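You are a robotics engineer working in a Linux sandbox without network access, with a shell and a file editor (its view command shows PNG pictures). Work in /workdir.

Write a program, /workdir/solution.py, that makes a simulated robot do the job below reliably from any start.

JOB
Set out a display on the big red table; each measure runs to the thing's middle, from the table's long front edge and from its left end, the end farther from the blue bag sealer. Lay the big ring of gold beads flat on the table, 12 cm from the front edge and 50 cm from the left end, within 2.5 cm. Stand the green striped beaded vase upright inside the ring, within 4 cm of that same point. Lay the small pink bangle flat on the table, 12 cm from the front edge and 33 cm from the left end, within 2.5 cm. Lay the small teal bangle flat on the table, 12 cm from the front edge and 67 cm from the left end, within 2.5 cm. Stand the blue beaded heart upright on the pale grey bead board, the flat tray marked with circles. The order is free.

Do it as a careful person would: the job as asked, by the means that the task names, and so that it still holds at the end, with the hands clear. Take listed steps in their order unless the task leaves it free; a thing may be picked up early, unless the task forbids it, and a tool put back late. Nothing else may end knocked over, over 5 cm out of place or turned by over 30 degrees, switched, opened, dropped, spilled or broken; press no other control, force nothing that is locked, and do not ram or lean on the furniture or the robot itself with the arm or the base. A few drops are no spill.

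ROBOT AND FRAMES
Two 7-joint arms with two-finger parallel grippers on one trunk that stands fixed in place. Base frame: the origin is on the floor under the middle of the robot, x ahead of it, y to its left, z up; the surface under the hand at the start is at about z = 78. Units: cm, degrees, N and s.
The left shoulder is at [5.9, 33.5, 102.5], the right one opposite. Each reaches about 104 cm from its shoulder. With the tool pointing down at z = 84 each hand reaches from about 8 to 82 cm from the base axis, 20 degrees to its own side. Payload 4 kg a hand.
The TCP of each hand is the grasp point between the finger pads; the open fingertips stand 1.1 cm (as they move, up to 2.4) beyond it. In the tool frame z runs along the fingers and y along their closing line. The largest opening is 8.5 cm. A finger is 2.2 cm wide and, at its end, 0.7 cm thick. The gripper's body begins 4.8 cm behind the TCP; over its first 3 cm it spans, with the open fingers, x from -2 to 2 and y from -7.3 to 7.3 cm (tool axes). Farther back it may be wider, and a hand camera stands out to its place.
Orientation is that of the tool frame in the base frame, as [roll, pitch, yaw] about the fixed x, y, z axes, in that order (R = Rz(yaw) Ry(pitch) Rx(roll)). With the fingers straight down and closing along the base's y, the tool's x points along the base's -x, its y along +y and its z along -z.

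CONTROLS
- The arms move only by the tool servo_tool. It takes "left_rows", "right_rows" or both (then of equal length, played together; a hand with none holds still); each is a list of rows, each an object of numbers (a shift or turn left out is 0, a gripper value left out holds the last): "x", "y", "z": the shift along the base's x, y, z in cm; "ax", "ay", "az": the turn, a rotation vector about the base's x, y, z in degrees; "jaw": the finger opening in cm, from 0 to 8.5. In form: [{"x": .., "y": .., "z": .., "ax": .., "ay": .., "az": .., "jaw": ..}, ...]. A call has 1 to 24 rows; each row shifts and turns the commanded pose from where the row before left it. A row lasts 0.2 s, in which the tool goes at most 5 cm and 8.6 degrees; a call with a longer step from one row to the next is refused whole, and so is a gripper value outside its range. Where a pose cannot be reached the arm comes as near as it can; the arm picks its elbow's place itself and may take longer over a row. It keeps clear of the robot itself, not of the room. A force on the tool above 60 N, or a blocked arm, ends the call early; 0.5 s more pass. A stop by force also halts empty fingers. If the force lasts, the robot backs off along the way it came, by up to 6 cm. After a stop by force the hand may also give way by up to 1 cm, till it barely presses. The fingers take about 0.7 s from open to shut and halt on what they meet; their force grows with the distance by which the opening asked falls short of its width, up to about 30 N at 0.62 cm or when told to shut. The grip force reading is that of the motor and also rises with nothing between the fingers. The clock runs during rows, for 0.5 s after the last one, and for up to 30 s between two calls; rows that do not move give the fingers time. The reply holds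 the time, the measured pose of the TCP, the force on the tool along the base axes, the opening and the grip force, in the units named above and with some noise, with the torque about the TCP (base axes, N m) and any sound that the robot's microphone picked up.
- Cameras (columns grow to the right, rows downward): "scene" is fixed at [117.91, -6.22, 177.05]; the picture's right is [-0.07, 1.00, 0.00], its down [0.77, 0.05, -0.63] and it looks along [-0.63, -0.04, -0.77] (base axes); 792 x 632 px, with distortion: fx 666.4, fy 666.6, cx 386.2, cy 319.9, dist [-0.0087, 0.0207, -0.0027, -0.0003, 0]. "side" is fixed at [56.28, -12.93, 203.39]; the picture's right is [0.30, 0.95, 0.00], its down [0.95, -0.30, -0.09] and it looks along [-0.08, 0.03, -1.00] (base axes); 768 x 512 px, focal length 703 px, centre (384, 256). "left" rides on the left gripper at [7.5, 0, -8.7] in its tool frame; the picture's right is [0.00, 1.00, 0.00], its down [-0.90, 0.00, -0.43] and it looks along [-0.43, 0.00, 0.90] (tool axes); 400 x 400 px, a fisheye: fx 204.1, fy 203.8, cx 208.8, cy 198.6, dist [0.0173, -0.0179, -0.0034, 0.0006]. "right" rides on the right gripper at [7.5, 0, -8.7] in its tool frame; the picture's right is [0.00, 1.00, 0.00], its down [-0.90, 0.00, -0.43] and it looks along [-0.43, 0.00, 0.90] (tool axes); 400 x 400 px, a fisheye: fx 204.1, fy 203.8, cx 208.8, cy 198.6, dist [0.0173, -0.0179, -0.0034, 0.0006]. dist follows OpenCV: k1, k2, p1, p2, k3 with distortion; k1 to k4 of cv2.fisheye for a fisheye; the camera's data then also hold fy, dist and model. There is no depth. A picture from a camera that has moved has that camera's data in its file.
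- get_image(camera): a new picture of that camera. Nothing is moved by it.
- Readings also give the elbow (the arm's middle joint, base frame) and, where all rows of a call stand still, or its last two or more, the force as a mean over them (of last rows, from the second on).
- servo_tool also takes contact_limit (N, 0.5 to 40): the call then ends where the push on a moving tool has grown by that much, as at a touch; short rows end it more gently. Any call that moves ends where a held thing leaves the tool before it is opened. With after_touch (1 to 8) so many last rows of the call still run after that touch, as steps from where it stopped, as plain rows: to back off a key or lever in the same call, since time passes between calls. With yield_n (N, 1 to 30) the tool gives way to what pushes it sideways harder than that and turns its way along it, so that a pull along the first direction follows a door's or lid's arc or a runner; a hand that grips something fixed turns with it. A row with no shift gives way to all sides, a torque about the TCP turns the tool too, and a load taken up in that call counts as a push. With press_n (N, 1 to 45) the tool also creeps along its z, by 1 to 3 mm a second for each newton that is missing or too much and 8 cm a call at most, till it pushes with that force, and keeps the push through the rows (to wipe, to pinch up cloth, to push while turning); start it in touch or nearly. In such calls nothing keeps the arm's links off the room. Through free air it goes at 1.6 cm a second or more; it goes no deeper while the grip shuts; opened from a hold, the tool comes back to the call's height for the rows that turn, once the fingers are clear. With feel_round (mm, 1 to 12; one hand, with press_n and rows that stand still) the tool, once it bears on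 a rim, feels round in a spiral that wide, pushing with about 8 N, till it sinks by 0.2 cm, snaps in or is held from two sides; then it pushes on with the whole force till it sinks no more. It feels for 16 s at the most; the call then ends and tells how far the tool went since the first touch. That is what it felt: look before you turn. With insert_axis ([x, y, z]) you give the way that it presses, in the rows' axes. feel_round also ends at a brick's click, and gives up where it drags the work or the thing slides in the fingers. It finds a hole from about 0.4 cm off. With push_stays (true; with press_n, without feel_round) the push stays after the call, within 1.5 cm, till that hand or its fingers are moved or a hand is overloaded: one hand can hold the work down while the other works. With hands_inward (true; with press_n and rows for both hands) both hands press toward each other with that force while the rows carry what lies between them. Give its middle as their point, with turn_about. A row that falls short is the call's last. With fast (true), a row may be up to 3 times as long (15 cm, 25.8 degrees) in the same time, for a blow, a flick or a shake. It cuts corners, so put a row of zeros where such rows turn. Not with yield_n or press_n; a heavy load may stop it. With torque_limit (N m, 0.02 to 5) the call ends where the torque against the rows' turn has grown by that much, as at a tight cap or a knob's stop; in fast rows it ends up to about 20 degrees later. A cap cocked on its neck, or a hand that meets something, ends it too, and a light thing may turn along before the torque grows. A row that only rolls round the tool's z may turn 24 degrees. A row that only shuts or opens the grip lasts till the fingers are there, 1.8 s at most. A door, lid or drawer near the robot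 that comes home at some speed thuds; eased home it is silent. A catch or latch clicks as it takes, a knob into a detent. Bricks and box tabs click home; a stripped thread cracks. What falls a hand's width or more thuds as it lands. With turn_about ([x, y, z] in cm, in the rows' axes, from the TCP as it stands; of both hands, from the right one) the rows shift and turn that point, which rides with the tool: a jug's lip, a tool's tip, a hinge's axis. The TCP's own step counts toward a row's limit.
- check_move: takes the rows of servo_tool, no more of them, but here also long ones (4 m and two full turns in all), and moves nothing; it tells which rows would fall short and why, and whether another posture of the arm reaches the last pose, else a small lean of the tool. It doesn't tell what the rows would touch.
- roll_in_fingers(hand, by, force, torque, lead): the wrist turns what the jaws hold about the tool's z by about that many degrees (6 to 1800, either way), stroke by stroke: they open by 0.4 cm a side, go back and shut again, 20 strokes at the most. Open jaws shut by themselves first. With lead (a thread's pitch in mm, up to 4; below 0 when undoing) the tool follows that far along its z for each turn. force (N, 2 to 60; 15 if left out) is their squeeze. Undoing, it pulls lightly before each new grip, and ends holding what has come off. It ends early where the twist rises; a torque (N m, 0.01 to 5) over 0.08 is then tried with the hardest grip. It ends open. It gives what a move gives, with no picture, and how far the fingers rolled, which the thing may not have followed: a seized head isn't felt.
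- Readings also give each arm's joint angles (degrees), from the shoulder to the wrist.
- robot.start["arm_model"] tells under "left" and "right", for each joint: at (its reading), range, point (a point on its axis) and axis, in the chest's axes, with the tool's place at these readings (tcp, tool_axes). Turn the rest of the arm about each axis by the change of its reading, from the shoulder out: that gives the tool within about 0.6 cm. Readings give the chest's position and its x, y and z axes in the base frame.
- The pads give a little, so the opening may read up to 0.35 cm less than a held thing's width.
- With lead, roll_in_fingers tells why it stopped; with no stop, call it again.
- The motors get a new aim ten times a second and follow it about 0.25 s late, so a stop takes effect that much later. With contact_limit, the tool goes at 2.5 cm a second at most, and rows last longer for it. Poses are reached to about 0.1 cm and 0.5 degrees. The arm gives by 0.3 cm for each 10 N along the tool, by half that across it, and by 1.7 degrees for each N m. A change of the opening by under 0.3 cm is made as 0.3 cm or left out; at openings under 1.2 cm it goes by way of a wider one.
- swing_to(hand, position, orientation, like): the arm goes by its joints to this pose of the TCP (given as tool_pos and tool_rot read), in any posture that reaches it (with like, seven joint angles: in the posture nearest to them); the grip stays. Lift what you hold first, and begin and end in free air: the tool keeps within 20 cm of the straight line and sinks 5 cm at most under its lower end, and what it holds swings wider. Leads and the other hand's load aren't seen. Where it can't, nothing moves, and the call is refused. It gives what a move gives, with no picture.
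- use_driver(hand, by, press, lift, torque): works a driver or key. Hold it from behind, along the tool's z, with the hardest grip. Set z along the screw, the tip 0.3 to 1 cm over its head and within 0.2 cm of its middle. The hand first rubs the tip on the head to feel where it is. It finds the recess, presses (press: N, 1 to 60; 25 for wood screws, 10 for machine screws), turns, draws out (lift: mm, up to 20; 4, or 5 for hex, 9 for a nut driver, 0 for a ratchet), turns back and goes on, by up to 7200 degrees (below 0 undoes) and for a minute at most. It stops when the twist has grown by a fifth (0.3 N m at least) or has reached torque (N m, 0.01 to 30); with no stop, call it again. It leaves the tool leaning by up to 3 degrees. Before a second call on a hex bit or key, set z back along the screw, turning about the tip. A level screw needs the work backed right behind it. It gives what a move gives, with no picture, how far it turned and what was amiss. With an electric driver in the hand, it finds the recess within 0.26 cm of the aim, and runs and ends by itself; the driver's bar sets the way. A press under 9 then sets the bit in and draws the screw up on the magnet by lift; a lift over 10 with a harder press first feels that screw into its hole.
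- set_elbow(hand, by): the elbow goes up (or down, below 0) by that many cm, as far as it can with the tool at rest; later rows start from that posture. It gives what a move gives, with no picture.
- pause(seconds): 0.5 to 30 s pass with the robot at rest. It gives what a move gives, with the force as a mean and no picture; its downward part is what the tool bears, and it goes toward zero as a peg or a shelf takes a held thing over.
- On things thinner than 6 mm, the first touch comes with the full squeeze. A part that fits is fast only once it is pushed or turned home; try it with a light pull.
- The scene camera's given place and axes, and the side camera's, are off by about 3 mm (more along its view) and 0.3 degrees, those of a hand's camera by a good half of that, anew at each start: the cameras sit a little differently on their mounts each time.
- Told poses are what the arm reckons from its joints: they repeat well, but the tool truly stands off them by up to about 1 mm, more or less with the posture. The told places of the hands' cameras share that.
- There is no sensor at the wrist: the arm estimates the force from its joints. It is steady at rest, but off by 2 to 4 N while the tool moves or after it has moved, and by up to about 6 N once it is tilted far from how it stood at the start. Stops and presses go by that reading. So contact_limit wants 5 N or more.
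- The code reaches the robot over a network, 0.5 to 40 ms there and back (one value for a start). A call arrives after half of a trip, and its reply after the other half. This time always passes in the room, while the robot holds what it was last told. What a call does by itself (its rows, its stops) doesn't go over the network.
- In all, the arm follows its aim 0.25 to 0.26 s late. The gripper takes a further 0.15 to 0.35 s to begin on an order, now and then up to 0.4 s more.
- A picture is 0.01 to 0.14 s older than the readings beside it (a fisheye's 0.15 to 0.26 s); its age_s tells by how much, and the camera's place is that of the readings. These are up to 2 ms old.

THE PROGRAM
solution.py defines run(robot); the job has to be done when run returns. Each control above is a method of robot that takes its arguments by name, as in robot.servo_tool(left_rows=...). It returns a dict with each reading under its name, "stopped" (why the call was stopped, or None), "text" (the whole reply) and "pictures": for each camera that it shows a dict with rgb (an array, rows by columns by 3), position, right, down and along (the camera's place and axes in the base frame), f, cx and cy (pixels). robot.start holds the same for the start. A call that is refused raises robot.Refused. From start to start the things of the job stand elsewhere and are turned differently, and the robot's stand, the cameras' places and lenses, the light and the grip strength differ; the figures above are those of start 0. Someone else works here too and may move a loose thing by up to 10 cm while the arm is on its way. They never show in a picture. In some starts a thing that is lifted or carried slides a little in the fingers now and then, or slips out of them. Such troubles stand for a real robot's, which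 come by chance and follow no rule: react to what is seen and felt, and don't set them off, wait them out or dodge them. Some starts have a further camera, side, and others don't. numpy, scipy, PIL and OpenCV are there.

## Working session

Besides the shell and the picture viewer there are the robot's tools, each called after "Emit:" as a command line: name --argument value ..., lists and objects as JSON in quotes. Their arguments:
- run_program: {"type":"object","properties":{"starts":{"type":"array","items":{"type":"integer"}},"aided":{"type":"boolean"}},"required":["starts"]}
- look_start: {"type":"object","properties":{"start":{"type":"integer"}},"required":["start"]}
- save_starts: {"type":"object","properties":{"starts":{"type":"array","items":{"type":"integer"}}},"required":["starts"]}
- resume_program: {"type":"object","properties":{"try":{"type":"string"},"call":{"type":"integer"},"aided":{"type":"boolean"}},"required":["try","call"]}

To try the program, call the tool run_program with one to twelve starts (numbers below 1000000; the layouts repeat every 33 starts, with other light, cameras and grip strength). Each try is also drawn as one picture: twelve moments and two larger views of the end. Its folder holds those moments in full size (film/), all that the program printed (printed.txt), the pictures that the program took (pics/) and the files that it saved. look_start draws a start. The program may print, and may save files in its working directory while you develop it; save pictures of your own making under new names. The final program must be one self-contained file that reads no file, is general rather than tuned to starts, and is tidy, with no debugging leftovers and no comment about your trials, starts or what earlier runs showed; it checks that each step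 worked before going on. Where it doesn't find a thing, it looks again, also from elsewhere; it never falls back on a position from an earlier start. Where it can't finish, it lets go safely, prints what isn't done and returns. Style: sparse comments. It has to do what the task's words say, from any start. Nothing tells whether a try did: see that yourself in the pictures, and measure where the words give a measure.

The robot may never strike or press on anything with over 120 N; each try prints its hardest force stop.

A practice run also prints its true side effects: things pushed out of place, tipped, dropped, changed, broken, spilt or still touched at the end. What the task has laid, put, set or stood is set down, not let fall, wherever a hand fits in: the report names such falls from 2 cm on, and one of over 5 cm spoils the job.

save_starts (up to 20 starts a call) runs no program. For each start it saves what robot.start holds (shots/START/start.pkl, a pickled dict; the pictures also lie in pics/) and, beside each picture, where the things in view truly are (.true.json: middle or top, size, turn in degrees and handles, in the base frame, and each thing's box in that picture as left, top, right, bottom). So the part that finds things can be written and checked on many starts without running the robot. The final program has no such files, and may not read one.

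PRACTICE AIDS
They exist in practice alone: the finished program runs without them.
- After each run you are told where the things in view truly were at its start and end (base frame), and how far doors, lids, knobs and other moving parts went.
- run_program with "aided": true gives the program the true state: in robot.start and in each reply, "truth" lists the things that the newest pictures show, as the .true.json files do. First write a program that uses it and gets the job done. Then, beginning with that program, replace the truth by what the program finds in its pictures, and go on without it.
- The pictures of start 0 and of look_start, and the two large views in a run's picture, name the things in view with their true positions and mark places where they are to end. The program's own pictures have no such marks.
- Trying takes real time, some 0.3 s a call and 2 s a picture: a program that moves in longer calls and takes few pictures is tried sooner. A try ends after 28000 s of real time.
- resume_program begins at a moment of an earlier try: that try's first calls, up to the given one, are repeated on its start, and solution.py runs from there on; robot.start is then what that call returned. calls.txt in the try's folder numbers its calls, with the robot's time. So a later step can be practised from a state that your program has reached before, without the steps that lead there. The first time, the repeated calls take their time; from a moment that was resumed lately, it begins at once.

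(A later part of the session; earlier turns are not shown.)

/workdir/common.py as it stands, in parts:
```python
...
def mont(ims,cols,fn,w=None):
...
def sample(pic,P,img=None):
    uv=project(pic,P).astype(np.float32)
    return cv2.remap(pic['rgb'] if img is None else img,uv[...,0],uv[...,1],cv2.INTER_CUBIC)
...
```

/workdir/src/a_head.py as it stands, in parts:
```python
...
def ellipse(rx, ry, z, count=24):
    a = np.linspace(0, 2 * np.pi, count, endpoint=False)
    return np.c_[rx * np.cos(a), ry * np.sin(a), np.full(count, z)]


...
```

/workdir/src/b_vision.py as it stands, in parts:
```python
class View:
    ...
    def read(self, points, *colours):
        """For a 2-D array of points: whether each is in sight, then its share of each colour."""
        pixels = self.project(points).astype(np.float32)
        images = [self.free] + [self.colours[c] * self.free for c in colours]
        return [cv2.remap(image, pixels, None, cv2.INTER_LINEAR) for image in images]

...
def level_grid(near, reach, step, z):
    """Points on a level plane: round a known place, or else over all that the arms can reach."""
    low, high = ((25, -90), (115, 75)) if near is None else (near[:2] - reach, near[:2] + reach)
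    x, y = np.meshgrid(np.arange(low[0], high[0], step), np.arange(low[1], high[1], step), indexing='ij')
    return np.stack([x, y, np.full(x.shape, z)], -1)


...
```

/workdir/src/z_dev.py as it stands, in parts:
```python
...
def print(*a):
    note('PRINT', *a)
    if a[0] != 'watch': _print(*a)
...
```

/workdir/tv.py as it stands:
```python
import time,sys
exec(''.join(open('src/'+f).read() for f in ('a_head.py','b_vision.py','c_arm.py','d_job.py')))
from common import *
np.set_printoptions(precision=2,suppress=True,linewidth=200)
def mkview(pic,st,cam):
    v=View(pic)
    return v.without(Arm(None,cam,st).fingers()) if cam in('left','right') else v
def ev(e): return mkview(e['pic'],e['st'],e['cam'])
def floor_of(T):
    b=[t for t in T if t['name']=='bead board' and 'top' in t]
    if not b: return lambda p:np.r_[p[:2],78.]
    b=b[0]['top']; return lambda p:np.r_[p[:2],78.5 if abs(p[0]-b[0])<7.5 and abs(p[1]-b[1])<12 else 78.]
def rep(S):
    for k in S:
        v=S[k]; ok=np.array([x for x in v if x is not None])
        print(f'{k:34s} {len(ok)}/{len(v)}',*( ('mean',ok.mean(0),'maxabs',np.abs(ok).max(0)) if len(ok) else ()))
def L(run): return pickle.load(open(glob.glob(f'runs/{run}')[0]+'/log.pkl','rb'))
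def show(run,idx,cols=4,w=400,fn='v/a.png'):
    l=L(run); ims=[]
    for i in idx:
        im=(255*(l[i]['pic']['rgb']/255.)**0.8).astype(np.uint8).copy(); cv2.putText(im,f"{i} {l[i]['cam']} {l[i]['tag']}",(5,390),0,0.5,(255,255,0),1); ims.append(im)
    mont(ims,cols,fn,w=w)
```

```bash
cd /workdir && grep "find board\|PLAN\|PRINT" runs/013_start54/out.txt | cut -c1-90 | awk '{printf "%s | ", $0} END {print ""}' | sed 's/  */ /g; s/find board//g; s/array//g; s/, .up.//g' | cut -c1-3000; grep -n "pic\|find pink" runs/013_start61/out.txt | head -24 | awk '{printf "%s | ", $0}'
```

```text
  (([91., 45., 78.]), '0') | PLAN ring ('left', ([ 50.48, -6.86, 80.59, -47.88, 0. ])) 0.1s |  (([91., 45., 78.]), '0') | PLAN pink ('left', ([69.94, 3.43, 80.78, -3.61, 12. ])) 0.1s | PRINT the left arm finds no clear way |  (([91., 45., 78.]), '0') | PLAN pink ('left', ([ 66.48, -0.76, 80.78, -88.21, 12. ])) 0.1s |  (([91., 45., 78.]), '0') | PLAN teal ('left', ([ 68.91, -13.88, 80.79, -22.42, 36. ])) 0.1s | PRINT the left arm finds no clear way | PRINT the left arm finds no clear way |  (([91., 45., 78.]), '0') | PLAN teal ('right', ([ 69.32, -14.23, 80.79, -17.08, 36. ])) 0.1s | PRINT the hand met something on its way to the teal |  (([91., 45., 78.]), '0') | PLAN teal ('right', ([ 69.4 , -14.18, 80.75, -17.13, 40. ])) 0.1s | PRINT the hand met something on its way to the teal |  (([91., 45., 78.]), '0') | PLAN teal ('left', ([ 69.06, -13.99, 80.75, -22.4 , 40. ])) 0.1s | PRINT the hand met something on its way to the teal |  (([91., 45., 78.]), '0') | PLAN teal ('right', ([ 69.76, -14.35, 80.82, -17.23, 32. ])) 0.1s | PRINT the hand met something on its way to the teal |  (([91., 45., 78.]), '0') | PLAN teal ('left', ([ 69.54, -14.22, 80.82, -22.38, 32. ])) 0.1s | PRINT the left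 arm finds no clear way |  (([91., 45., 78.]), '0') | PLAN teal ('left', ([ 69.9 , -14.47, 80.75, -10.38, 40. ])) 0.1s | PRINT the hand met something on its way to the teal |  (([91., 45., 78.]), '0') | PLAN teal ('left', ([ 69.29, -14.1 , 80.75, -22.37, 40. ])) 0.1s | PRINT the hand met something on its way to the teal |  (([91., 45., 78.]), '0') |  (([90.5, 41. , 78. ]), '0') | PLAN heart ('left', ([45.23, 44.26, 85.71, 93.35, 38. ])) 0.3s |  None |  None |  None |  None | PLAN vase ('right', ([ 53.81, -57.11, 103.7 , 28.76, 90. ])) 0.0s | PRINT watch [-0.03 0.02 -0.22] 0.22236473918104593 |  None |  None |  None |  None |  (([71.5, -5. , 78. ]), '90') |  (([71.5, -5. , 78. ]), '90') |  (([71. , -5.5, 78. ]), '90') | PLAN heart ('left', ([89.32, 40.65, 85.71, 2.87, 38. ])) 0.2s |  (([71.5, -5.5, 78. ]), '90') |  (([71.5, -5.5, 78. ]), '90') | PRINT Not done: lay the teal bangle; stand the heart on the board | 
5:5 pic 0 left survey | 6:6 pic 1 right survey | 12:     find pink None | 13:     find pink None | 16:9 pic 2 right survey>search | 18:     find pink None | 21:14 pic 3 left survey>search | 23:     find pink None | 26:19 pic 4 right survey>search | 28:     find pink None | 31:24 pic 5 left survey>search | 32:     find pink None | 35:29 pic 6 right survey>search | 36:     find pink None | 39:34 pic 7 left survey>search | 40:     find pink None | 43:39 pic 8 right survey>search | 44:     find pink None | 47:44 pic 9 left survey>search | 48:     find pink None | 49:45 pic 10 scene survey | 50:46 pic 11 side survey | 53:51 pic 12 right inspect | 58:55 pic 13 right take>aim | 
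```

```bash
cd /workdir && cat > t17.py <<'EOF'
from tv import *
ims=[]
for run,idx in (('013_start54',(0,1)),('013_start61',(0,1,2,3))):
    l=L(run)
    for i in idx:
        v=ev(l[i]); ims.append(l[i]['pic']['rgb'])
        if run.endswith('54'): ims.append((255*np.dstack([v.colours['table'],v.colours['grey'],v.colours['grey']])).astype(np.uint8))
mont(ims,4,'v/a.png')
l=L('013_start61')
for i in (0,1,2,3):
    e=l[i]; v=ev(e); c=np.array([76.1,-5,79.1]); g=level_grid(c,7,0.1,c[2]); rgb=sample(e['pic'],g).astype(float); ring=sample(e['pic'],(c+ellipse(3.4,3.4,0,36))[None])[0].astype(float)
    lg=np.log(ring+3); print(np.round(lg[:,0]-lg[:,1]-.12,2)[:14],np.round(lg[:,2]-lg[:,1]+.08,2)[:14],v.read((c+ellipse(3.4,3.4,0,36))[None],'pink')[1].mean(), rgb[70,70])
EOF
python t17.py
```

```text
[ 0.2  -0.1  -0.04  0.08  0.18 -0.1  -0.09  0.06  0.27 -0.1  -0.12  0.14  0.21  0.09] [0.19 0.09 0.11 0.19 0.19 0.1  0.09 0.17 0.21 0.08 0.07 0.14 0.23 0.11] 0.020909859 [255. 255. 254.]
[ 0.13 -0.02 -0.12  0.09  0.14  0.02 -0.11  0.09  0.21  0.09 -0.08  0.11  0.16  0.04] [0.16 0.08 0.06 0.12 0.17 0.07 0.04 0.1  0.17 0.1  0.05 0.12 0.19 0.11] 0.010263748 [255. 255. 251.]
[ 0.23  0.03 -0.08  0.13  0.23  0.03 -0.08  0.07  0.2   0.06 -0.07  0.12  0.15  0.05] [0.17 0.06 0.04 0.1  0.18 0.08 0.05 0.11 0.18 0.09 0.05 0.11 0.16 0.08] 0.019056065 [255. 253. 242.]
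[ 0.39  0.04 -0.01  0.16  0.2  -0.06 -0.01  0.16  0.2  -0.08 -0.04  0.16  0.24 -0.03] [0.21 0.07 0.06 0.15 0.18 0.08 0.08 0.19 0.19 0.08 0.07 0.18 0.21 0.08] 0.033133775 [255. 248. 239.]
```

View /workdir/v/a.png

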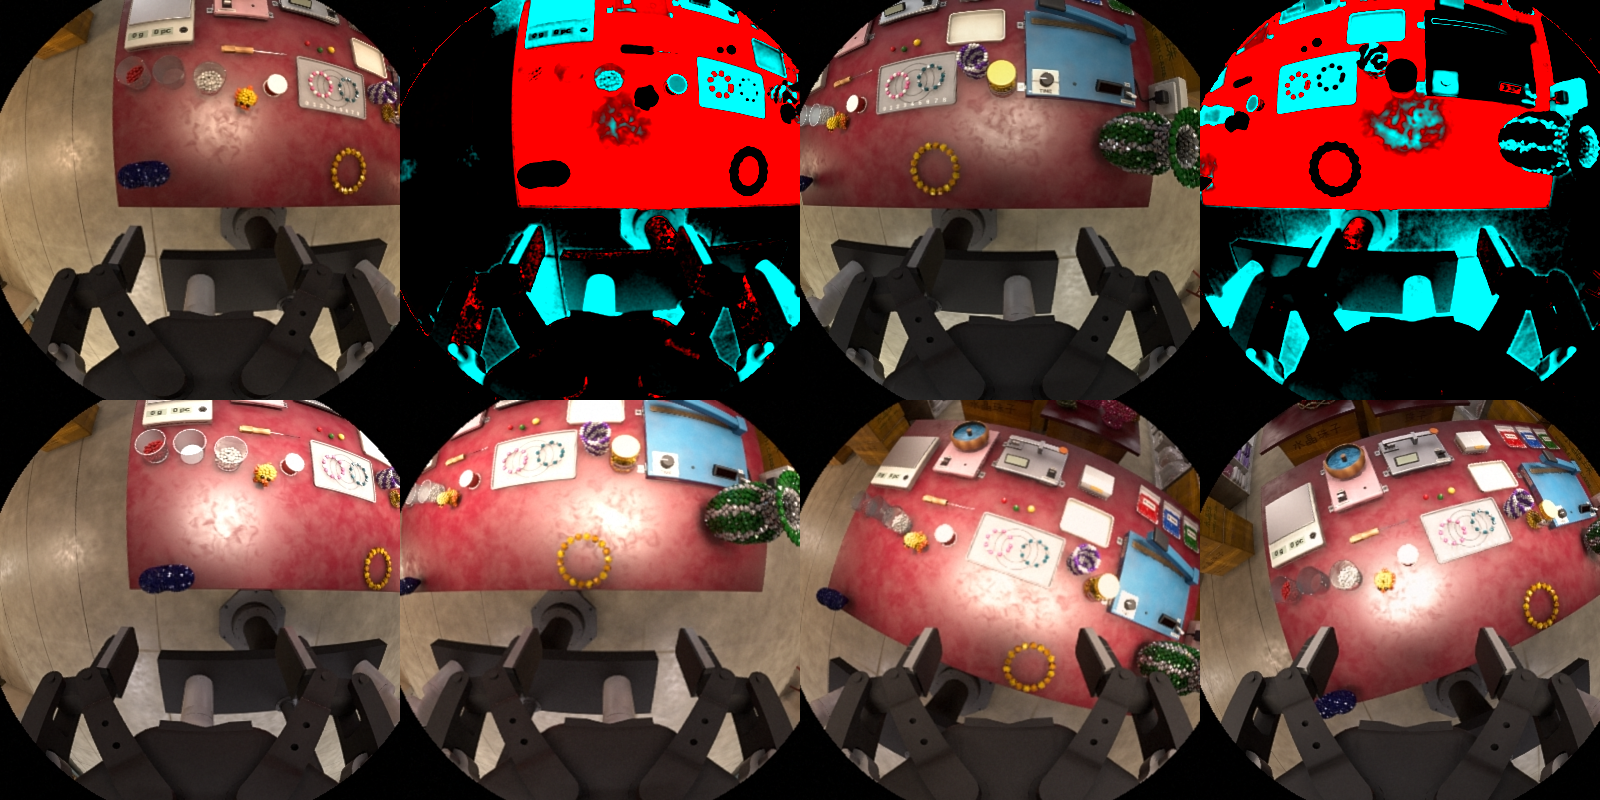

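```bash
cd /workdir && ls && wc -l src/*.py && cat src/a_head.py src/b_vision.py
```

```text
aided_explore.py
build.sh
common.py
events.py
exp
exp.sh
fitshape.py
kin.py
pics
runs
shots
solution.py
src
src_old
src_v2
start0
summ.py
t1.py
t10.py
t11.py
t12.py
t13.py
t14.py
t15.py
t16.py
t17.py
t2.py
t3.py
t4.py
t5.py
t6.py
t7.py
t8.py
t9.py
tv.py
v
  152 src/a_head.py
  289 src/b_vision.py
  180 src/c_arm.py
  484 src/d_job.py
   47 src/z_dev.py
 1152 total
"""Sets out the bead display: ring, bangles, heart and vase, each looked at before and after it is moved.

Lengths are in cm and angles in degrees. A hand's pose is (x, y, z, heading, tilt): the tool leans
from straight down by tilt towards heading, with its camera on the upper side.
"""
import copy
import itertools
import warnings
from collections import Counter, namedtuple

import cv2
import numpy as np
from scipy import ndimage
from scipy.spatial import Delaunay, cKDTree
from scipy.spatial.transform import Rotation

TABLE_Z = 78.0
FROM_FRONT = 12.0
FROM_LEFT = {'ring': 50.0, 'pink': 33.0, 'teal': 67.0}
TASKS = {'ring': 'lay the gold ring', 'pink': 'lay the pink bangle', 'teal': 'lay the teal bangle',
         'heart': 'stand the heart on the board', 'vase': 'stand the vase in the ring'}
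SUPPORTS = {'heart': 'board', 'vase': 'ring'}
THINGS = ('vase', 'heart', 'board', 'ring', 'pink', 'teal')

SHOULDER = np.array([5.9, 33.5, 102.5])
UPPER_ARM, FOREARM, HAND = 42.1, 31.4, 31.0
CEILING = 121.0
OPEN = 8.5
SIDEWAYS = 55  # how far inward a level hand points from its arm
FAST, STEADY, SLOW = 4.5, 2.2, 0.8  # cm a row
UP = np.array([0.0, 0.0, 1.0])

Place = namedtuple('Place', 'at axes')


class Trouble(Exception):
    """A step did not work; the job looks again and tries anew."""


def turn(axis, degrees):
    return Rotation.from_euler(axis, degrees, degrees=True).as_matrix()


def direction(heading):
    return np.array([np.cos(np.radians(heading)), np.sin(np.radians(heading)), 0.0])


def heading_of(vector):
    return np.degrees(np.arctan2(vector[1], vector[0]))


def wrap(angle):
    return (angle + 180) % 360 - 180


def gap(a, b):
    return np.hypot(a[0] - b[0], a[1] - b[1])


def ramp(values, low, high):
    return np.clip((values - low) / (high - low), 0, 1)


def ellipse(rx, ry, z, count=24):
    a = np.linspace(0, 2 * np.pi, count, endpoint=False)
    return np.c_[rx * np.cos(a), ry * np.sin(a), np.full(count, z)]


def box(xs, ys, zs):
    return np.array(list(itertools.product(xs, ys, zs)), float)


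def placed(points, place):
    return points @ place.axes.T + place.at


def within(place, frame):
    return Place((place.at - frame.at) @ frame.axes, frame.axes.T @ place.axes)


def upright(place):
    return place.axes[2, 2] > 0.9


def lean(held):
    """The tool's tilt at which a thing, given in the tool's frame, is upright."""
    return np.degrees(np.arctan2(held.axes[0, 2], -held.axes[2, 2]))


def tool_axes(pose):
    """The tool's axes as columns, for one pose or for rows of poses."""
    h, t = np.radians(pose[..., 3]), np.radians(pose[..., 4])
    x = np.stack([np.cos(t) * np.cos(h), np.cos(t) * np.sin(h), np.sin(t)], -1)
    z = np.stack([np.sin(t) * np.cos(h), np.sin(t) * np.sin(h), -np.cos(t)], -1)
    return np.stack([x, np.cross(z, x), z], -1)


def tool_place(pose):
    return Place(pose[:3], tool_axes(pose))


def shifted(pose, shift):
    return pose + np.r_[shift, 0, 0]


def fingertip(opening):
    """How far the fingertips stand beyond the TCP; they swing on 5.7 cm links."""
    return np.sqrt(5.7 ** 2 - (opening / 2 - 0.6) ** 2) - 3.3


def ball_ring(radius, z, size, count):
    return np.c_[ellipse(radius, radius, z, count), np.full(count, size)]


def placed_balls(balls, place):
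    return np.c_[placed(balls[:, :3], place), balls[:, 3]]


def surface(balls, margin=0.0):
    """Points on each of the balls, which are rows of (x, y, z, radius)."""
    return balls[:, None, :3] + (balls[:, None, 3:] + margin) * BALL[::3]


BALL = np.vstack([ellipse(np.cos(e), np.cos(e), np.sin(e), 25) for e in np.radians(np.arange(-82.5, 90, 15))])
BOARD_HALF = np.array([12.0, 7.5])
BOARD_FLOOR, BOARD_RIM = 0.5, 1.2
BOARD_OUTLINE = np.vstack([box(np.linspace(-1, 1, 49), (-1, 1), (1,)), box((-1, 1), np.linspace(-1, 1, 31), (1,))])
BOARD_OUTLINE *= (*BOARD_HALF, BOARD_RIM)

Hoop = namedtuple('Hoop', 'radius bead colour faintest')
HOOPS = {'ring': Hoop(6.0, 2.0, 'gold', 0.35), 'pink': Hoop(3.4, 1.2, 'pink', 0.06), 'teal': Hoop(3.4, 1.2, 'teal', 0.06)}

HEART = [BALL * (3.46, 2.68, 3.33) + (side * 2.5, 0, 7.68) for side in (-1, 1)]
HEART.append(np.vstack([ellipse(1.43, 0.69, 0.0), ellipse(5.63, 2.73, 5.7)]))
VASE = [np.vstack([ellipse(r, r, z) for r, z in profile]) for profile in (
    [(5.0, 3.5), (5.8, 6.0), (6.2, 12.0), (5.7, 18.0), (5.2, 20.3), (4.2, 22.4)],
    [(4.2, 27.2), (6.05, 29.2), (5.7, 30.0)])]

# parts: convex pieces in the thing's colour; weave: the widest break in that colour; lying: its place when fallen
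Solid = namedtuple('Solid', 'parts colour middle weave lying')
SOLIDS = {'heart': Solid(HEART, 'blue', 6.5, 1.0, Place(np.array([0, 0, 0.7]), turn('x', 81))),
          'vase': Solid(VASE, 'green', 15.0, 2.6, Place(np.array([0, 0, 6.5]), turn('x', 90)))}

# balls: its bulk; width: where it is gripped; jaw: the opening that clears it; lift: how high it is carried
Body = namedtuple('Body', 'balls width jaw lift')
BODIES = {name: Body(ball_ring(hoop.radius, hoop.bead / 2, hoop.bead / 2, 16), hoop.bead, hoop.bead + 2.2, 3.0)
          for name, hoop in HOOPS.items()}
BODIES['heart'] = Body(np.array([(-2.5, 0, 7.6, 3.4), (2.5, 0, 7.6, 3.4), (0, 0, 4.4, 3.1), (0, 0, 1.6, 1.6)]), 5.3, OPEN, 2.5)
BODIES['vase'] = Body(np.vstack([ball_ring(2.1, 1.5, 1.5, 6), ball_ring(5.3, 29.2, 1.5, 12),
                                 [(0, 0, 7.5, 6.3), (0, 0, 12, 6.8), (0, 0, 17, 6.3), (0, 0, 24, 3.8)]]), 7.0, OPEN, 3.5)


class View:
    """One picture with its camera, and how much each pixel looks like each colour."""

    def __init__(self, picture):
        self.picture = picture
        self.at = np.array(picture['position'], float)
        self.axes = np.array([picture['right'], picture['down'], picture['along']], float)
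        self.focal = np.array([picture['f'], picture.get('fy', picture['f'])])
        self.centre = np.array([picture['cx'], picture['cy']])
        self.fisheye = picture.get('model') == 'fisheye'
        rgb = cv2.GaussianBlur(picture['rgb'].astype(np.float32), (0, 0), 0.7)
        self.size = np.array(rgb.shape[1::-1])
        self.free = np.ones(rgb.shape[:2], np.float32)
        if self.fisheye:
            v, u = (np.indices(rgb.shape[:2]) - self.centre[::-1, None, None]) / self.focal[0]
            self.free *= (np.hypot(u, v) < 1.04) & (v < 0.58)
        log = np.log(rgb + 3)
        red, blue = log[..., 0] - log[..., 1] - 0.12, log[..., 2] - log[..., 1] + 0.08
        lit = ramp(rgb.max(2) / np.median(rgb.max(2)[self.free > 0]), 0.3, 0.6)
        blue_fringe = cv2.dilate(ramp(blue - np.maximum(red, 0), 0.05, 0.2), np.ones((7, 7)))
        self.colours = {
            'gold': ramp(-blue, 0.35, 0.9) * ramp(red, -0.2, 0.0) * ramp(-red, -0.95, -0.7),
            'pink': ramp(blue - 0.2 * red, 0.03, 0.15) * ramp(red, 0.15, 0.4) * lit * (1 - blue_fringe),
            'teal': ramp(-red, 0.08, 0.35) * ramp(blue, -0.3, -0.1) * ramp(-blue, -0.5, -0.3),
            'blue': ramp(blue - np.maximum(red, 0), 0.15, 0.45) * ramp(red, -0.55, -0.35),
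            'green': ramp(-red, 0.0, 0.35) * ramp(-blue, 0.1, 0.45),
            'grey': ramp(-np.abs(red), -0.17, -0.09) * ramp(-np.abs(blue), -0.17, -0.09) * lit,
            'table': ramp(red, 0.1, 0.24) * ramp(-np.abs(blue - 0.1 * red), -0.3, -0.18)}

    def project(self, points):
        x, y, z = np.moveaxis((points - self.at) @ self.axes.T, -1, 0)
        k = self.picture.get('dist')
        if self.fisheye:
            radius = np.hypot(x, y) + 1e-9
            t = np.minimum(np.arctan2(radius, z), 1.4)
            scale = t * (1 + k[0] * t ** 2 + k[1] * t ** 4 + k[2] * t ** 6 + k[3] * t ** 8) / radius
            u, v = x * scale, y * scale
        else:
            u, v = (np.clip(a / np.maximum(z, 1e-3), -1.5, 1.5) for a in (x, y))
            if k is not None:
                r2 = u * u + v * v
                scale = 1 + k[0] * r2 + k[1] * r2 ** 2 + k[4] * r2 ** 3
                u, v = (u * scale + 2 * k[2] * u * v + k[3] * (r2 + 2 * u * u),
                        v * scale + 2 * k[3] * u * v + k[2] * (r2 + 2 * v * v))
        return np.stack([u, v], -1) * self.focal + self.centre

    def rough_ray(self, pixel):
        uv = (np.asarray(pixel) - self.centre) / self.focal
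        radius = np.hypot(*uv) + 1e-9
        return np.r_[uv, radius / np.tan(radius) if self.fisheye else 1.0] @ self.axes

    def read(self, points, *colours):
        """For a 2-D array of points: whether each is in sight, then its share of each colour."""
        pixels = self.project(points).astype(np.float32)
        images = [self.free] + [self.colours[c] * self.free for c in colours]
        return [cv2.remap(image, pixels, None, cv2.INTER_LINEAR) for image in images]

    def outline(self, parts, window=None):
        """The soft silhouette of convex parts, within a window (left, top, right, bottom)."""
        window = np.r_[0, 0, self.size] if window is None else window
        width, height = window[2:] - window[:2]
        fine = 4 if max(width, height) < 160 else 2
        canvas = np.zeros((height * fine, width * fine), np.uint8)
        for part in parts:
            if ((part - self.at) @ self.axes[2]).max() > 0:
                corners = (self.project(part) - window[:2] + 0.5) * fine - 0.5
                hull = cv2.convexHull(corners.astype(np.float32))
                cv2.fillConvexPoly(canvas, np.round(hull * 16).astype(np.int32), 255, cv2.LINE_8, 4)
        small = cv2.resize(canvas, (width, height), interpolation=cv2.INTER_AREA)
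        return cv2.GaussianBlur(small.astype(np.float32) / 255, (0, 0), 1.0)

    def without(self, parts):
        """The same view with whatever these convex parts cover taken out of sight."""
        view = copy.copy(self)
        view.free = self.free * (self.outline(parts) < 0.02)
        return view


def level_grid(near, reach, step, z):
    """Points on a level plane: round a known place, or else over all that the arms can reach."""
    low, high = ((25, -90), (115, 75)) if near is None else (near[:2] - reach, near[:2] + reach)
    x, y = np.meshgrid(np.arange(low[0], high[0], step), np.arange(low[1], high[1], step), indexing='ij')
    return np.stack([x, y, np.full(x.shape, z)], -1)


def kernel_points(reach, step):
    span = np.arange(-round(reach / step), round(reach / step) + 1) * step
    return np.stack(np.meshgrid(span, span, indexing='ij'), -1)


def local_mean(values, seen, kernel):
    """The mean of the seen values under the kernel at each cell, and the share that is seen."""
    kernel = (kernel / kernel.sum()).astype(np.float32)
    share = cv2.filter2D(seen, -1, kernel, borderType=cv2.BORDER_CONSTANT)
    return cv2.filter2D(values, -1, kernel, borderType=cv2.BORDER_CONSTANT) / np.maximum(share, 0.05), share


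def largest_patch(mask):
    labels, count = ndimage.label(mask)
    return labels == 1 + np.argmax(np.bincount(labels.ravel())[1:]) if count else mask


def find_corner(views):
    """The table's front left corner, with x into the table and y along its front edge, or None."""
    step, front, left = 0.2, [], []
    grid = level_grid(np.array([50.0, 25.0]), np.array([32.0, 60.0]), step, TABLE_Z)
    for view in views:
        seen, red = view.read(grid, 'table')
        top = largest_patch(cv2.GaussianBlur(red, (0, 0), 1.0) > 0.5)
        sure = top & ndimage.binary_erosion(seen > 0.99, iterations=5)
        i, j = top.argmax(0), np.arange(top.shape[1])
        front.append(grid[i, j][sure[i, j]] - (step / 2, 0, 0))
        i, j = np.arange(top.shape[0]), top.shape[1] - 1 - top[:, ::-1].argmax(1)
        left.append(grid[i, j][sure[i, j]] + (0, step / 2, 0))
    front, left = np.vstack(front), np.vstack(left)
    if not len(front) or not len(left):
        return None

    def edge(points, normal):
        offsets = np.sort(points @ normal)
        counts = np.searchsorted(offsets, offsets + 0.5) - np.arange(len(offsets))
        first = counts.argmax()
        return counts[first] * step, offsets[first:first + counts[first]].mean()

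    yaws = np.arange(-25, 25, 0.1)
    lengths = np.array([edge(front, direction(yaw))[0] + edge(left, direction(yaw + 90))[0] for yaw in yaws])
    yaw = yaws[lengths > 0.98 * lengths.max()].mean()
    (front_length, depth), (left_length, across) = edge(front, direction(yaw)), edge(left, direction(yaw + 90))
    if front_length < 25 or left_length < 12:
        return None
    return Place(depth * direction(yaw) + across * direction(yaw + 90) + TABLE_Z * UP, turn('z', yaw))


def find_board(view, near=None):
    """The bead board as a grey rectangle of its size with red table round it, or None."""
    step = 0.5
    grid = level_grid(None if near is None else near.at, 28.0, step, TABLE_Z + BOARD_RIM)
    seen, grey, red = view.read(grid, 'grey', 'table')
    offsets, best = kernel_points(17.0, step), (0.62, None)
    for yaw in range(0, 180, 5):
        outside = (np.abs(offsets @ turn('z', yaw)[:2, :2]) - BOARD_HALF).max(-1)
        inner, inner_seen = local_mean(grey - 2 * red, seen, (outside < 0) * np.where(outside > -1.5, 3.0, 1.0))
        outer, outer_seen = local_mean(red - grey, seen, (outside > 0) & (outside < 1.5))
        score = np.where((inner_seen > 0.5) & (outer_seen > 0.6), (2 * inner + outer) / 3, 0)
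        cell = np.unravel_index(score.argmax(), score.shape)
        if score[cell] > best[0]:
            best = score[cell], Place(np.r_[grid[cell][:2], TABLE_Z], turn('z', yaw))
    return best[1]


def fit_hoop(view, hoop, ground, start, least):
    """Centres a circle on the hoop's beads. Gives None unless at least so many twelfths of it show, on bare ground."""
    at, spokes = start, ellipse(1, 1, 0, 120)
    offsets = np.linspace(-0.9, 0.9, 19) * hoop.bead
    for _ in range(6):
        at = ground(at) + hoop.bead / 2 * UP
        seen, colour = view.read(at + spokes[:, None] * (hoop.radius + offsets)[:, None], hoop.colour)
        whole = seen[:, 8:-4].min(1) > 0.9
        weight = colour.sum(1) * whole
        normal = spokes[:, :2].T @ (spokes[:, :2] * weight[:, None]) + np.eye(2)
        at[:2] += np.linalg.solve(normal, spokes[:, :2].T @ (colour @ offsets * whole))
    flanks = at + spokes[:, None] * (hoop.radius + np.array([[-1.4], [1.4]]) * hoop.bead)
    seen, beside, red, grey = view.read(flanks, hoop.colour, 'table', 'grey')
    in_sight = whole.reshape(12, -1).mean(1) > 0.6
    beads = (colour[:, 6:-6].max(1) * whole).reshape(12, -1).mean(1)
    beaded = in_sight & (beads > 0.04 + 2 * beside.reshape(12, -1).mean(1))
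    if beaded.sum() < max(least, 0.74 * in_sight.sum()) or np.maximum(red, grey).sum() < 0.55 * seen.sum():
        return None
    return Place(ground(at), np.eye(3))


def find_hoop(view, hoop, ground, near=None):
    """A ring or bangle that lies flat, or None; ground gives what lies under a point."""
    step = hoop.bead / 6
    if near is None:
        grid = level_grid(None, None, step, TABLE_Z + hoop.bead / 2)
    else:
        grid = level_grid(near.at, 22.0, step, ground(near.at)[2] + hoop.bead / 2)
    seen, colour = view.read(grid, hoop.colour)
    off = np.abs(np.linalg.norm(kernel_points(hoop.radius + 1.5 * hoop.bead, step), axis=-1) - hoop.radius) / hoop.bead
    beads, share = local_mean(colour, seen, off < 0.35)
    score = beads - 2 * local_mean(colour, seen, (off > 0.9) & (off < 1.5))[0]
    score *= (share > 0.6) & (np.linalg.norm(grid - view.at, axis=-1) < 62 * hoop.bead)
    trials = [(grid[np.unravel_index(score.argmax(), score.shape)], 7)] if score.max() > hoop.faintest else []
    if near is not None:
        trials.append((near.at, 3 if hoop.radius > 5 else 4))
    return next(filter(None, (fit_hoop(view, hoop, ground, *trial) for trial in trials)), None)


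def fit_outline(view, solid, place_of, count):
    """Fits count numbers, from which place_of makes a place, to the thing's colour. Gives the place and the overlap."""
    x, steps, overlap = np.zeros(count), np.eye(count), 0.0
    scale = view.focal[0] / np.linalg.norm(placed(solid.middle * UP, place_of(x)) - view.at)
    disc = cv2.getStructuringElement(cv2.MORPH_ELLIPSE, (int(min(solid.weave * scale, 31)) | 1,) * 2)
    closed = cv2.morphologyEx(view.colours[solid.colour] * view.free, cv2.MORPH_CLOSE, disc)
    shown = np.maximum(closed, ndimage.binary_erosion(ndimage.binary_fill_holes(closed > 0.5)))

    def drawn(values, window):
        place = place_of(values)
        return view.outline([placed(part, place) for part in solid.parts], window).ravel()

    for step in (0.8, 0.8, 0.5, 0.4, 0.3, 0.2, 0.15, 0.15, 0.15):
        pixels = view.project(placed(np.vstack(solid.parts), place_of(x)))
        window = np.clip([pixels.min(0) - 2.5 * scale, pixels.max(0) + 2.5 * scale], 0, view.size).astype(int).ravel()
        if (window[2:] - window[:2]).min() < 6:
            return place_of(x), 0.0
        area = np.s_[window[1]:window[3], window[0]:window[2]]
        weight = view.free[area].ravel() / scale
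        model, target = drawn(x, window) * weight, shown[area].ravel() * weight
        slope = np.array([drawn(x + step * d, window) - drawn(x - step * d, window) for d in steps]) * weight / (2 * step)
        overlap = np.minimum(model, target).sum() / (np.maximum(model, target).sum() + 1.0)
        x += np.clip(np.linalg.solve(slope @ slope.T + 0.02 * steps, slope @ (target - model)), -2, 2)
    return place_of(x), overlap


def fit_resting(view, solid, rest, middle, yaw, ground):
    """Fits where a thing rests, upright or fallen as rest says, from a guess at its middle and its yaw."""
    round_from_above = solid.parts is VASE and upright(rest)

    def place_of(x):
        axes = turn('z', yaw + (0 if round_from_above else 12 * x[2])) @ rest.axes
        at = np.r_[middle[:2] + x[:2] - solid.middle * axes[:2, 2], 0]
        return Place(at + (ground(middle)[2] + rest.at[2]) * UP, axes)
    return fit_outline(view, solid, place_of, 2 if round_from_above else 3)


def fit_held(view, solid, tool, held):
    """Fits where a thing sits in the tool's frame after sliding and turning between the pads."""
    def in_hand(x):
        spin = turn('y', 8 * x[2])
        return Place(spin @ held.at + (x[0], x[3], x[1]), spin @ held.axes)

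    def place_of(x):
        return Place(placed(in_hand(x).at, tool), tool.axes @ in_hand(x).axes)
    return within(fit_outline(view, solid, place_of, 4)[0], tool)


def find_solid(view, solid, ground, near=None):
    """The heart or the vase, upright or fallen, or None."""
    standing = Place(np.zeros(3), np.eye(3))
    patches, _ = ndimage.label(ndimage.binary_closing(view.colours[solid.colour] * view.free > 0.5, iterations=4))
    sizes = np.bincount(patches.ravel())[1:]
    spots = [np.argwhere(patches == 1 + i).mean(0)[::-1] for i in np.argsort(-sizes)[:4] if sizes[i] > 60]

    def guesses(heights):
        for spot, height in itertools.product(spots, heights):
            ray = view.rough_ray(spot)
            middle = view.at + ray * (TABLE_Z + height - view.at[2]) / min(ray[2], -1e-3)
            if 25 < middle[0] < 95 and -85 < middle[1] < 70 and (near is None or gap(middle, near.at) < 35):
                yield middle

    yaws, heights = ((0,), [solid.middle, 28.0]) if solid.parts is VASE else ((0, 60, 120), [solid.middle])
    trials = [(standing, middle, yaw) for middle in guesses(heights) for yaw in yaws]
    trials += [(solid.lying, middle, yaw) for middle in guesses([5.0]) for yaw in range(0, 360, 60)]
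    if near is not None:
        rest = standing if upright(near) else solid.lying
        trials.insert(0, (rest, placed(solid.middle * UP, near), heading_of(near.axes[:, 0])))
    best = 0.6, None
    for rest, middle, yaw in trials:
        place, overlap = fit_resting(view, solid, rest, middle, yaw, ground)
        seen = view.read(placed(np.vstack(solid.parts), place)[None])[0].mean()
        if overlap > best[0] + 0.02 and (seen > 0.45 if upright(rest) else seen > 0.7 and overlap > 0.75):
            best = overlap, place
        if best[0] > 0.9:
            break
    return best[1]


def find_clutter(views, solids, hoops, board):
    """Points above the table through which no picture shows bare table, board or hoop."""
    flat = level_grid(None, None, 1.0, TABLE_Z)
    top = flat[largest_patch(sum(view.read(flat, 'table')[1] for view in views) > 0.9)]
    if len(top) < 100:
        return np.zeros((0, 3))
    extent = Delaunay(top[cv2.convexHull(top[:, :2].astype(np.float32), returnPoints=False)[:, 0], :2])
    points = flat.reshape(-1, 3) + np.arange(1.5, 13.0, 1.5)[:, None, None] * UP
    looks, bare = np.zeros((2,) + points.shape[:2])
    for view in views:
        view = view.without(solids)
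        on_board = view.colours['grey'] * view.outline(board)
        view.colours = {'bare': np.maximum.reduce([view.colours['table'], on_board, view.outline(hoops)])}
        seen, clear = view.read(points, 'bare')
        behind = view.at + (points - view.at) * (TABLE_Z - view.at[2]) / (points[..., 2:] - view.at[2])
        seen = (seen > 0.99) & (extent.find_simplex(behind[..., :2]) >= 0)
        looks += seen
        bare += seen * clear
    return points[(looks >= 2) & (bare < 0.5)]
```

```bash
cd /workdir && cat src/c_arm.py src/z_dev.py
```

```text
def hand_balls(opening):
    half, tip = opening / 2, fingertip(opening)
    balls = [(0, 0, -9.5, 4.0), (0, 0, -14, 4.3), (0, 0, -19, 4.5), (0, 0, -25, 5.0), (0, 0, -31, 5.5),
             (7.5, 0, -10.5, 2.6), (5.0, 0, -13, 3.0)]
    for side in (-1, 1):
        balls += [(0, side * (half + 0.2), tip - 0.6, 0.6), (0, side * (half + 0.5), tip - 2.4, 1.2),
                  (0, side * (half + 1.3), tip - 4.6, 1.8), (0, side * (half / 2 + 3.2), -6.8, 2.2)]
    return np.array(balls)


def finger_parts(opening):
    half, tip = opening / 2, fingertip(opening)
    parts = [box((-2.0, 2.4), (y, y + 3.0), (-8.5, -5.5)) for y in np.arange(-7.5, 7.5, 3.0)]
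    for side in (-1, 1):
        knuckle = box((-1.4, 1.4), side * np.array([half - 0.1, half + 2.6]), (tip - 4.4,))
        parts.append(box((-1.15, 1.15), side * np.array([half - 0.1, half + 0.9]), (tip - 4.4, tip + 0.05)))
        parts.append(np.vstack([knuckle, box((-0.8, 0.8), (side * (half + 1.0),), (tip - 1.6,))]))
        parts.append(np.vstack([knuckle, box((-2.0, 2.0), side * np.array([0.8, 5.0]), (-7.5,))]))
    return parts


class Load(namedtuple('Load', 'name grip held view')):
    """A thing in the hand: the pose that took it, its place in the tool's frame, and how it looked then."""

    def place(self, pose):
        tool = tool_place(pose)
        return Place(placed(self.held.at, tool), np.eye(3) if self.name in HOOPS else tool.axes @ self.held.axes)


class Arm:
    """One arm with its gripper and camera."""

    def __init__(self, robot, side, readings):
        self.robot, self.side, self.readings = robot, side, readings
        self.outward = 1 if side == 'left' else -1
        self.shoulder = SHOULDER * (1, self.outward, 1)
        self.lookout = np.array([46.0, 30.0 * self.outward, 119.0, 0.0, 10.0])
        self.posture = None
        self.load = None

    def opening(self):
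        return min(float(self.readings[f'{self.side}_opening']), OPEN)

    def tool(self):
        return Place(np.array(self.readings[f'{self.side}_tool_pos']), turn('xyz', self.readings[f'{self.side}_tool_rot']))

    def pose(self):
        at, axes = self.tool()
        heading = self.bearing(at) + wrap(heading_of(axes[:, 1]) + 90 - self.bearing(at))
        return np.r_[at, heading, np.degrees(np.arctan2(axes[2, 0], -axes[2, 2]))]

    def bearing(self, point):
        return heading_of(point[:2] - self.shoulder[:2])

    def holds(self, name):
        return 0.7 * BODIES[name].width < self.opening() < min(1.6 * BODIES[name].width, OPEN - 0.2)

    def distance(self, pose):
        return np.linalg.norm((self.pose() - pose)[:3])

    def fingers(self):
        return [placed(part, self.tool()) for part in finger_parts(self.opening())]

    def look(self):
        return View(self.robot.get_image(camera=self.side)['pictures'][self.side]).without(self.fingers())

    def spread(self, poses, balls):
        """For rows of poses, with the elbow up: the balls of hand and arm, the wrist's reach and its bend."""
        axes = tool_axes(poses)
        wrist = poses[:, :3] - HAND * axes[..., 2]
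        reach = np.linalg.norm(wrist - self.shoulder, axis=1, keepdims=True)
        along = (wrist - self.shoulder) / reach
        above = UP - along * along[:, 2:]
        run = (UPPER_ARM ** 2 - FOREARM ** 2 + reach ** 2) / (2 * reach)
        rise = np.sqrt(np.maximum(UPPER_ARM ** 2 - run ** 2, 0)) / np.linalg.norm(above, axis=1, keepdims=True)
        elbow = self.shoulder + along * run + above * rise
        bend = np.degrees(np.arccos(np.clip(((wrist - elbow) * axes[..., 2]).sum(1) / FOREARM, -1, 1)))
        limbs = [wrist + (elbow - wrist) * share for share in (0.25, 0.5, 0.75, 1.0)]
        limbs += [elbow + (self.shoulder - elbow) * share for share in (0.25, 0.5)]
        centres = np.concatenate([poses[:, None, :3] + balls[:, :3] @ axes.transpose(0, 2, 1), np.stack(limbs, 1)], 1)
        return centres, np.r_[balls[:, 3], np.full(len(limbs), 6.0)], reach[:, 0], bend

    def rows(self, poses):
        at, axes = self.tool()
        axes = np.concatenate([axes[None], tool_axes(poses)])
        turns = np.degrees(Rotation.from_matrix(axes[1:] @ axes[:-1].transpose(0, 2, 1)).as_rotvec())
        steps = np.c_[np.diff(np.vstack([at, poses[:, :3]]), axis=0), turns]
        return [dict(zip(('x', 'y', 'z', 'ax', 'ay', 'az'), step)) for step in steps.tolist()]

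    def play(self, rows, **limits):
        self.readings.update(self.robot.servo_tool(**{f'{self.side}_rows': rows}, **limits))
        return self.readings['stopped']

    def reaches(self, poses):
        return 'fall short' not in self.robot.check_move(**{f'{self.side}_rows': self.rows(np.array(poses))})['text']

    def move(self, target, speed, feel=False):
        """Goes straight to a pose, easing in and out. With feel it ends at a touch and tells whether it did."""
        start = self.pose()
        length = max(np.linalg.norm((target - start)[:3]), 0.6 * np.linalg.norm((target - start)[3:]))
        count = int(1.5 * length / speed) + 2
        if count > 22:
            return self.move((start + target) / 2, speed, feel) or self.move(target, speed, feel)
        share = np.linspace(0, 1, count + 1)[1:, None]
        rows = self.rows(start + (target - start) * share ** 2 * (3 - 2 * share)) + [{}, {}]
        stopped = self.play(rows, **({'contact_limit': 6.0} if feel else {}))
        if self.load and not self.holds(self.load.name):
            raise Trouble(f'the {self.load.name} slipped out of the fingers')
        if stopped and not feel:
            raise Trouble(f'the {self.side} arm was {stopped}')
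        if not stopped and self.distance(target) > 1.5:
            raise Trouble(f'the {self.side} arm fell short')
        return bool(stopped)

    def settle(self, target):
        if self.distance(target) > 0.12 or np.abs(self.pose() - target)[3:].max() > 1.0:
            self.move(target, SLOW, feel=True)

    def jaw(self, opening):
        if opening == 0 or abs(opening - self.opening()) > 0.2:
            self.play([{'jaw': float(opening)}, {}])

    def swing(self, pose, posture):
        """Changes by the joints to the posture for grips from above ('down') or from the side ('level')."""
        shoulder_turn = -self.outward * self.bearing(pose[:3] - HAND * tool_axes(pose)[:, 2])
        like = [float(shoulder_turn)] + {'down': [10, 0, 70, 0, 90, 0], 'level': [30, 0, 110, 88, -90, -12]}[posture]
        with warnings.catch_warnings():
            warnings.simplefilter('ignore')
            angles = Rotation.from_matrix(tool_axes(pose)).as_euler('xyz', degrees=True).tolist()
        self.readings.update(self.robot.swing_to(hand=self.side, position=pose[:3].tolist(), orientation=angles, like=like))
        if self.readings['stopped']:
            raise Trouble(f"the {self.side} arm was {self.readings['stopped']}")
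        self.posture = posture


class Space:
    """The points that an arm and its load keep clear of."""

    def __init__(self, points):
        self.tree = cKDTree(np.vstack([np.zeros((1, 3))] + [p.reshape(-1, 3) for p in points]))

    def rate(self, arm, poses, balls):
        """For rows of poses: how strained and crowded each is, and its least clearance (-inf out of reach)."""
        centres, radii, reach, bend = arm.spread(poses, balls)
        clearance = np.minimum(self.tree.query(centres, distance_upper_bound=12.0)[0], 12.0) - radii
        wanted = np.minimum(2.0 + radii, 5.0)
        cost = (np.maximum(wanted - clearance, 0) ** 2).sum(1) + np.maximum(reach - 67, 0) + np.maximum(34 - reach, 0)
        return cost, np.where((reach > 26.5) & (reach < 71) & (bend < 110), clearance.min(1), -np.inf)

    def cost(self, arm, poses, balls):
        cost, clearance = self.rate(arm, poses, balls)
        return np.where(clearance > 0, cost, np.inf)

    def routes(self, arm, target, balls, climb, allowed):
        """Clear ways to the target, best first: straight, raised at a price of climb for each cm, or round a side."""
        start = arm.pose()
        least = np.clip(self.rate(arm, np.array([start, target]), balls)[1].min() - 0.3, -3.0, 0.5)
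        sideways = direction(heading_of(target - start) + 90)
        options = [(0, [start, target])]
        for rise in (0, 1.2, 3, 7, 12, 20, 40):
            top = max(start[2], target[2], min(max(start[2], target[2]) + rise, CEILING))
            a, b = (shifted(end, (top - end[2]) * UP) for end in (start, target))
            vias = [shifted(a + (b - a) * share, aside * sideways)
                    for share in (0.25, 0.5, 0.75) for aside in (-22, -14, -8, -4, 4, 8, 14, 22)]
            options += [(rise, [start, a, b, target])] + [(rise, [start, a, v, b, target]) for v in vias if allowed(v)]
        legs = [np.linalg.norm(np.diff(way, axis=0)[:, :3], axis=1) for _, way in options]
        prices = [leg.sum() + climb * rise + len(leg) for (rise, _), leg in zip(options, legs)]
        found = []
        for i in np.argsort(prices):
            if len(found) >= 4 and prices[i] > min(cost for cost, _ in found):
                break
            way = options[i][1]
            poses = np.vstack([np.linspace(a, b, int(leg / 2) + 4) for a, b, leg in zip(way, way[1:], legs[i])])
            cost, clearance = self.rate(arm, poses, balls)
            if clearance.min() > least:
                found.append((prices[i] + 0.3 * cost.mean() * (legs[i].sum() + 5), i))
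        return [[b for a, b in zip(options[i][1], options[i][1][1:]) if np.abs(b - a).max() > 0.01]
                for _, i in sorted(found)[:4]]




# ---- development logging (not in the final file) ----
import pickle, time, traceback
np.set_printoptions(precision=2, suppress=True, linewidth=200)
LOG, CALLS = [], []
def note(*a):
    with open('out.txt', 'a') as f: _print(*a, file=f)
def stack():
    return '>'.join(f.name for f in traceback.extract_stack()[:-2] if f.name in ('survey','search','inspect','take','put','watch','release','let_go','aim','change_posture','follow'))
class Spy:
    def __init__(s, r): s.r = r; s.start = r.start; s.Refused = r.Refused; s.st = {k: v for k, v in r.start.items() if k not in ('pictures', 'arm_model')}; s.n = 0
    def __getattr__(s, name):
        def f(**kw):
            s.n += 1
            try: r = getattr(s.r, name)(**kw)
            except s.Refused as e: note(s.n, name, 'REFUSED', e); raise
            s.st.update({k: v for k, v in r.items() if k not in ('pictures',)})
            if name == 'get_image':
                LOG.append(dict(tag=stack(), n=s.n, cam=kw['camera'], pic=r['pictures'][kw['camera']], truth=r.get('truth'), st=dict(s.st))); note(s.n, 'pic', len(LOG) - 1, kw['camera'], stack())
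            elif name == 'check_move':
                if 'fall short' in r['text']: note(s.n, 'check', r['text'][:400])
            else:
                h = kw.get('hand') or ('left' if 'left_rows' in kw else 'right')
                CALLS.append((stack(), h, dict(s.st)))
                note(s.n, name[:5], h[0], 't=%.0f' % r['clock'], Arm(None, h, r).pose(), 'o', r[h + '_opening'], 'F', r[h + '_contact_force'], 'q', np.round(r[h + '_joint angles']).astype(int).tolist(), stack(), (r['stopped'] or '')[:70], *[l for l in r['text'].split('\n') if 'sound' in l or 'hear' in l or 'thud' in l or 'short' in l])
            return r
        return f
_find, _plan, _print = Table.find, Job.plan, print
def print(*a):
    note('PRINT', *a)
    if a[0] != 'watch': _print(*a)
def find(self, view, name):
    p = _find(self, view, name)
    note('     find', name, None if p is None else (p.at, '%.0f' % heading_of(p.axes[:, 0]), 'up' if upright(p) else 'LYING'))
    return p
def plan(self, name, spots):
    t = time.time(); p = _plan(self, name, spots); note('   PLAN', name, p and (p[0].side, p[1]), '%.1fs' % (time.time() - t))
    CALLS.append(('plan', name, dict(where={k: tuple(v) for k, v in self.table.where.items()}, clutter=self.table.clutter.astype(np.float16), corner=tuple(self.table.corner))))
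    return p
Table.find, Job.plan = find, plan
def run(robot):
    job = Job(Spy(robot))
    try: job.run()
    finally:
        note('CORNER', job.table.corner and job.table.corner.at, 'WHERE', {k: v.at for k, v in job.table.where.items()})
        pickle.dump(LOG, open('log.pkl', 'wb')); pickle.dump(CALLS, open('calls.pkl', 'wb'))
```

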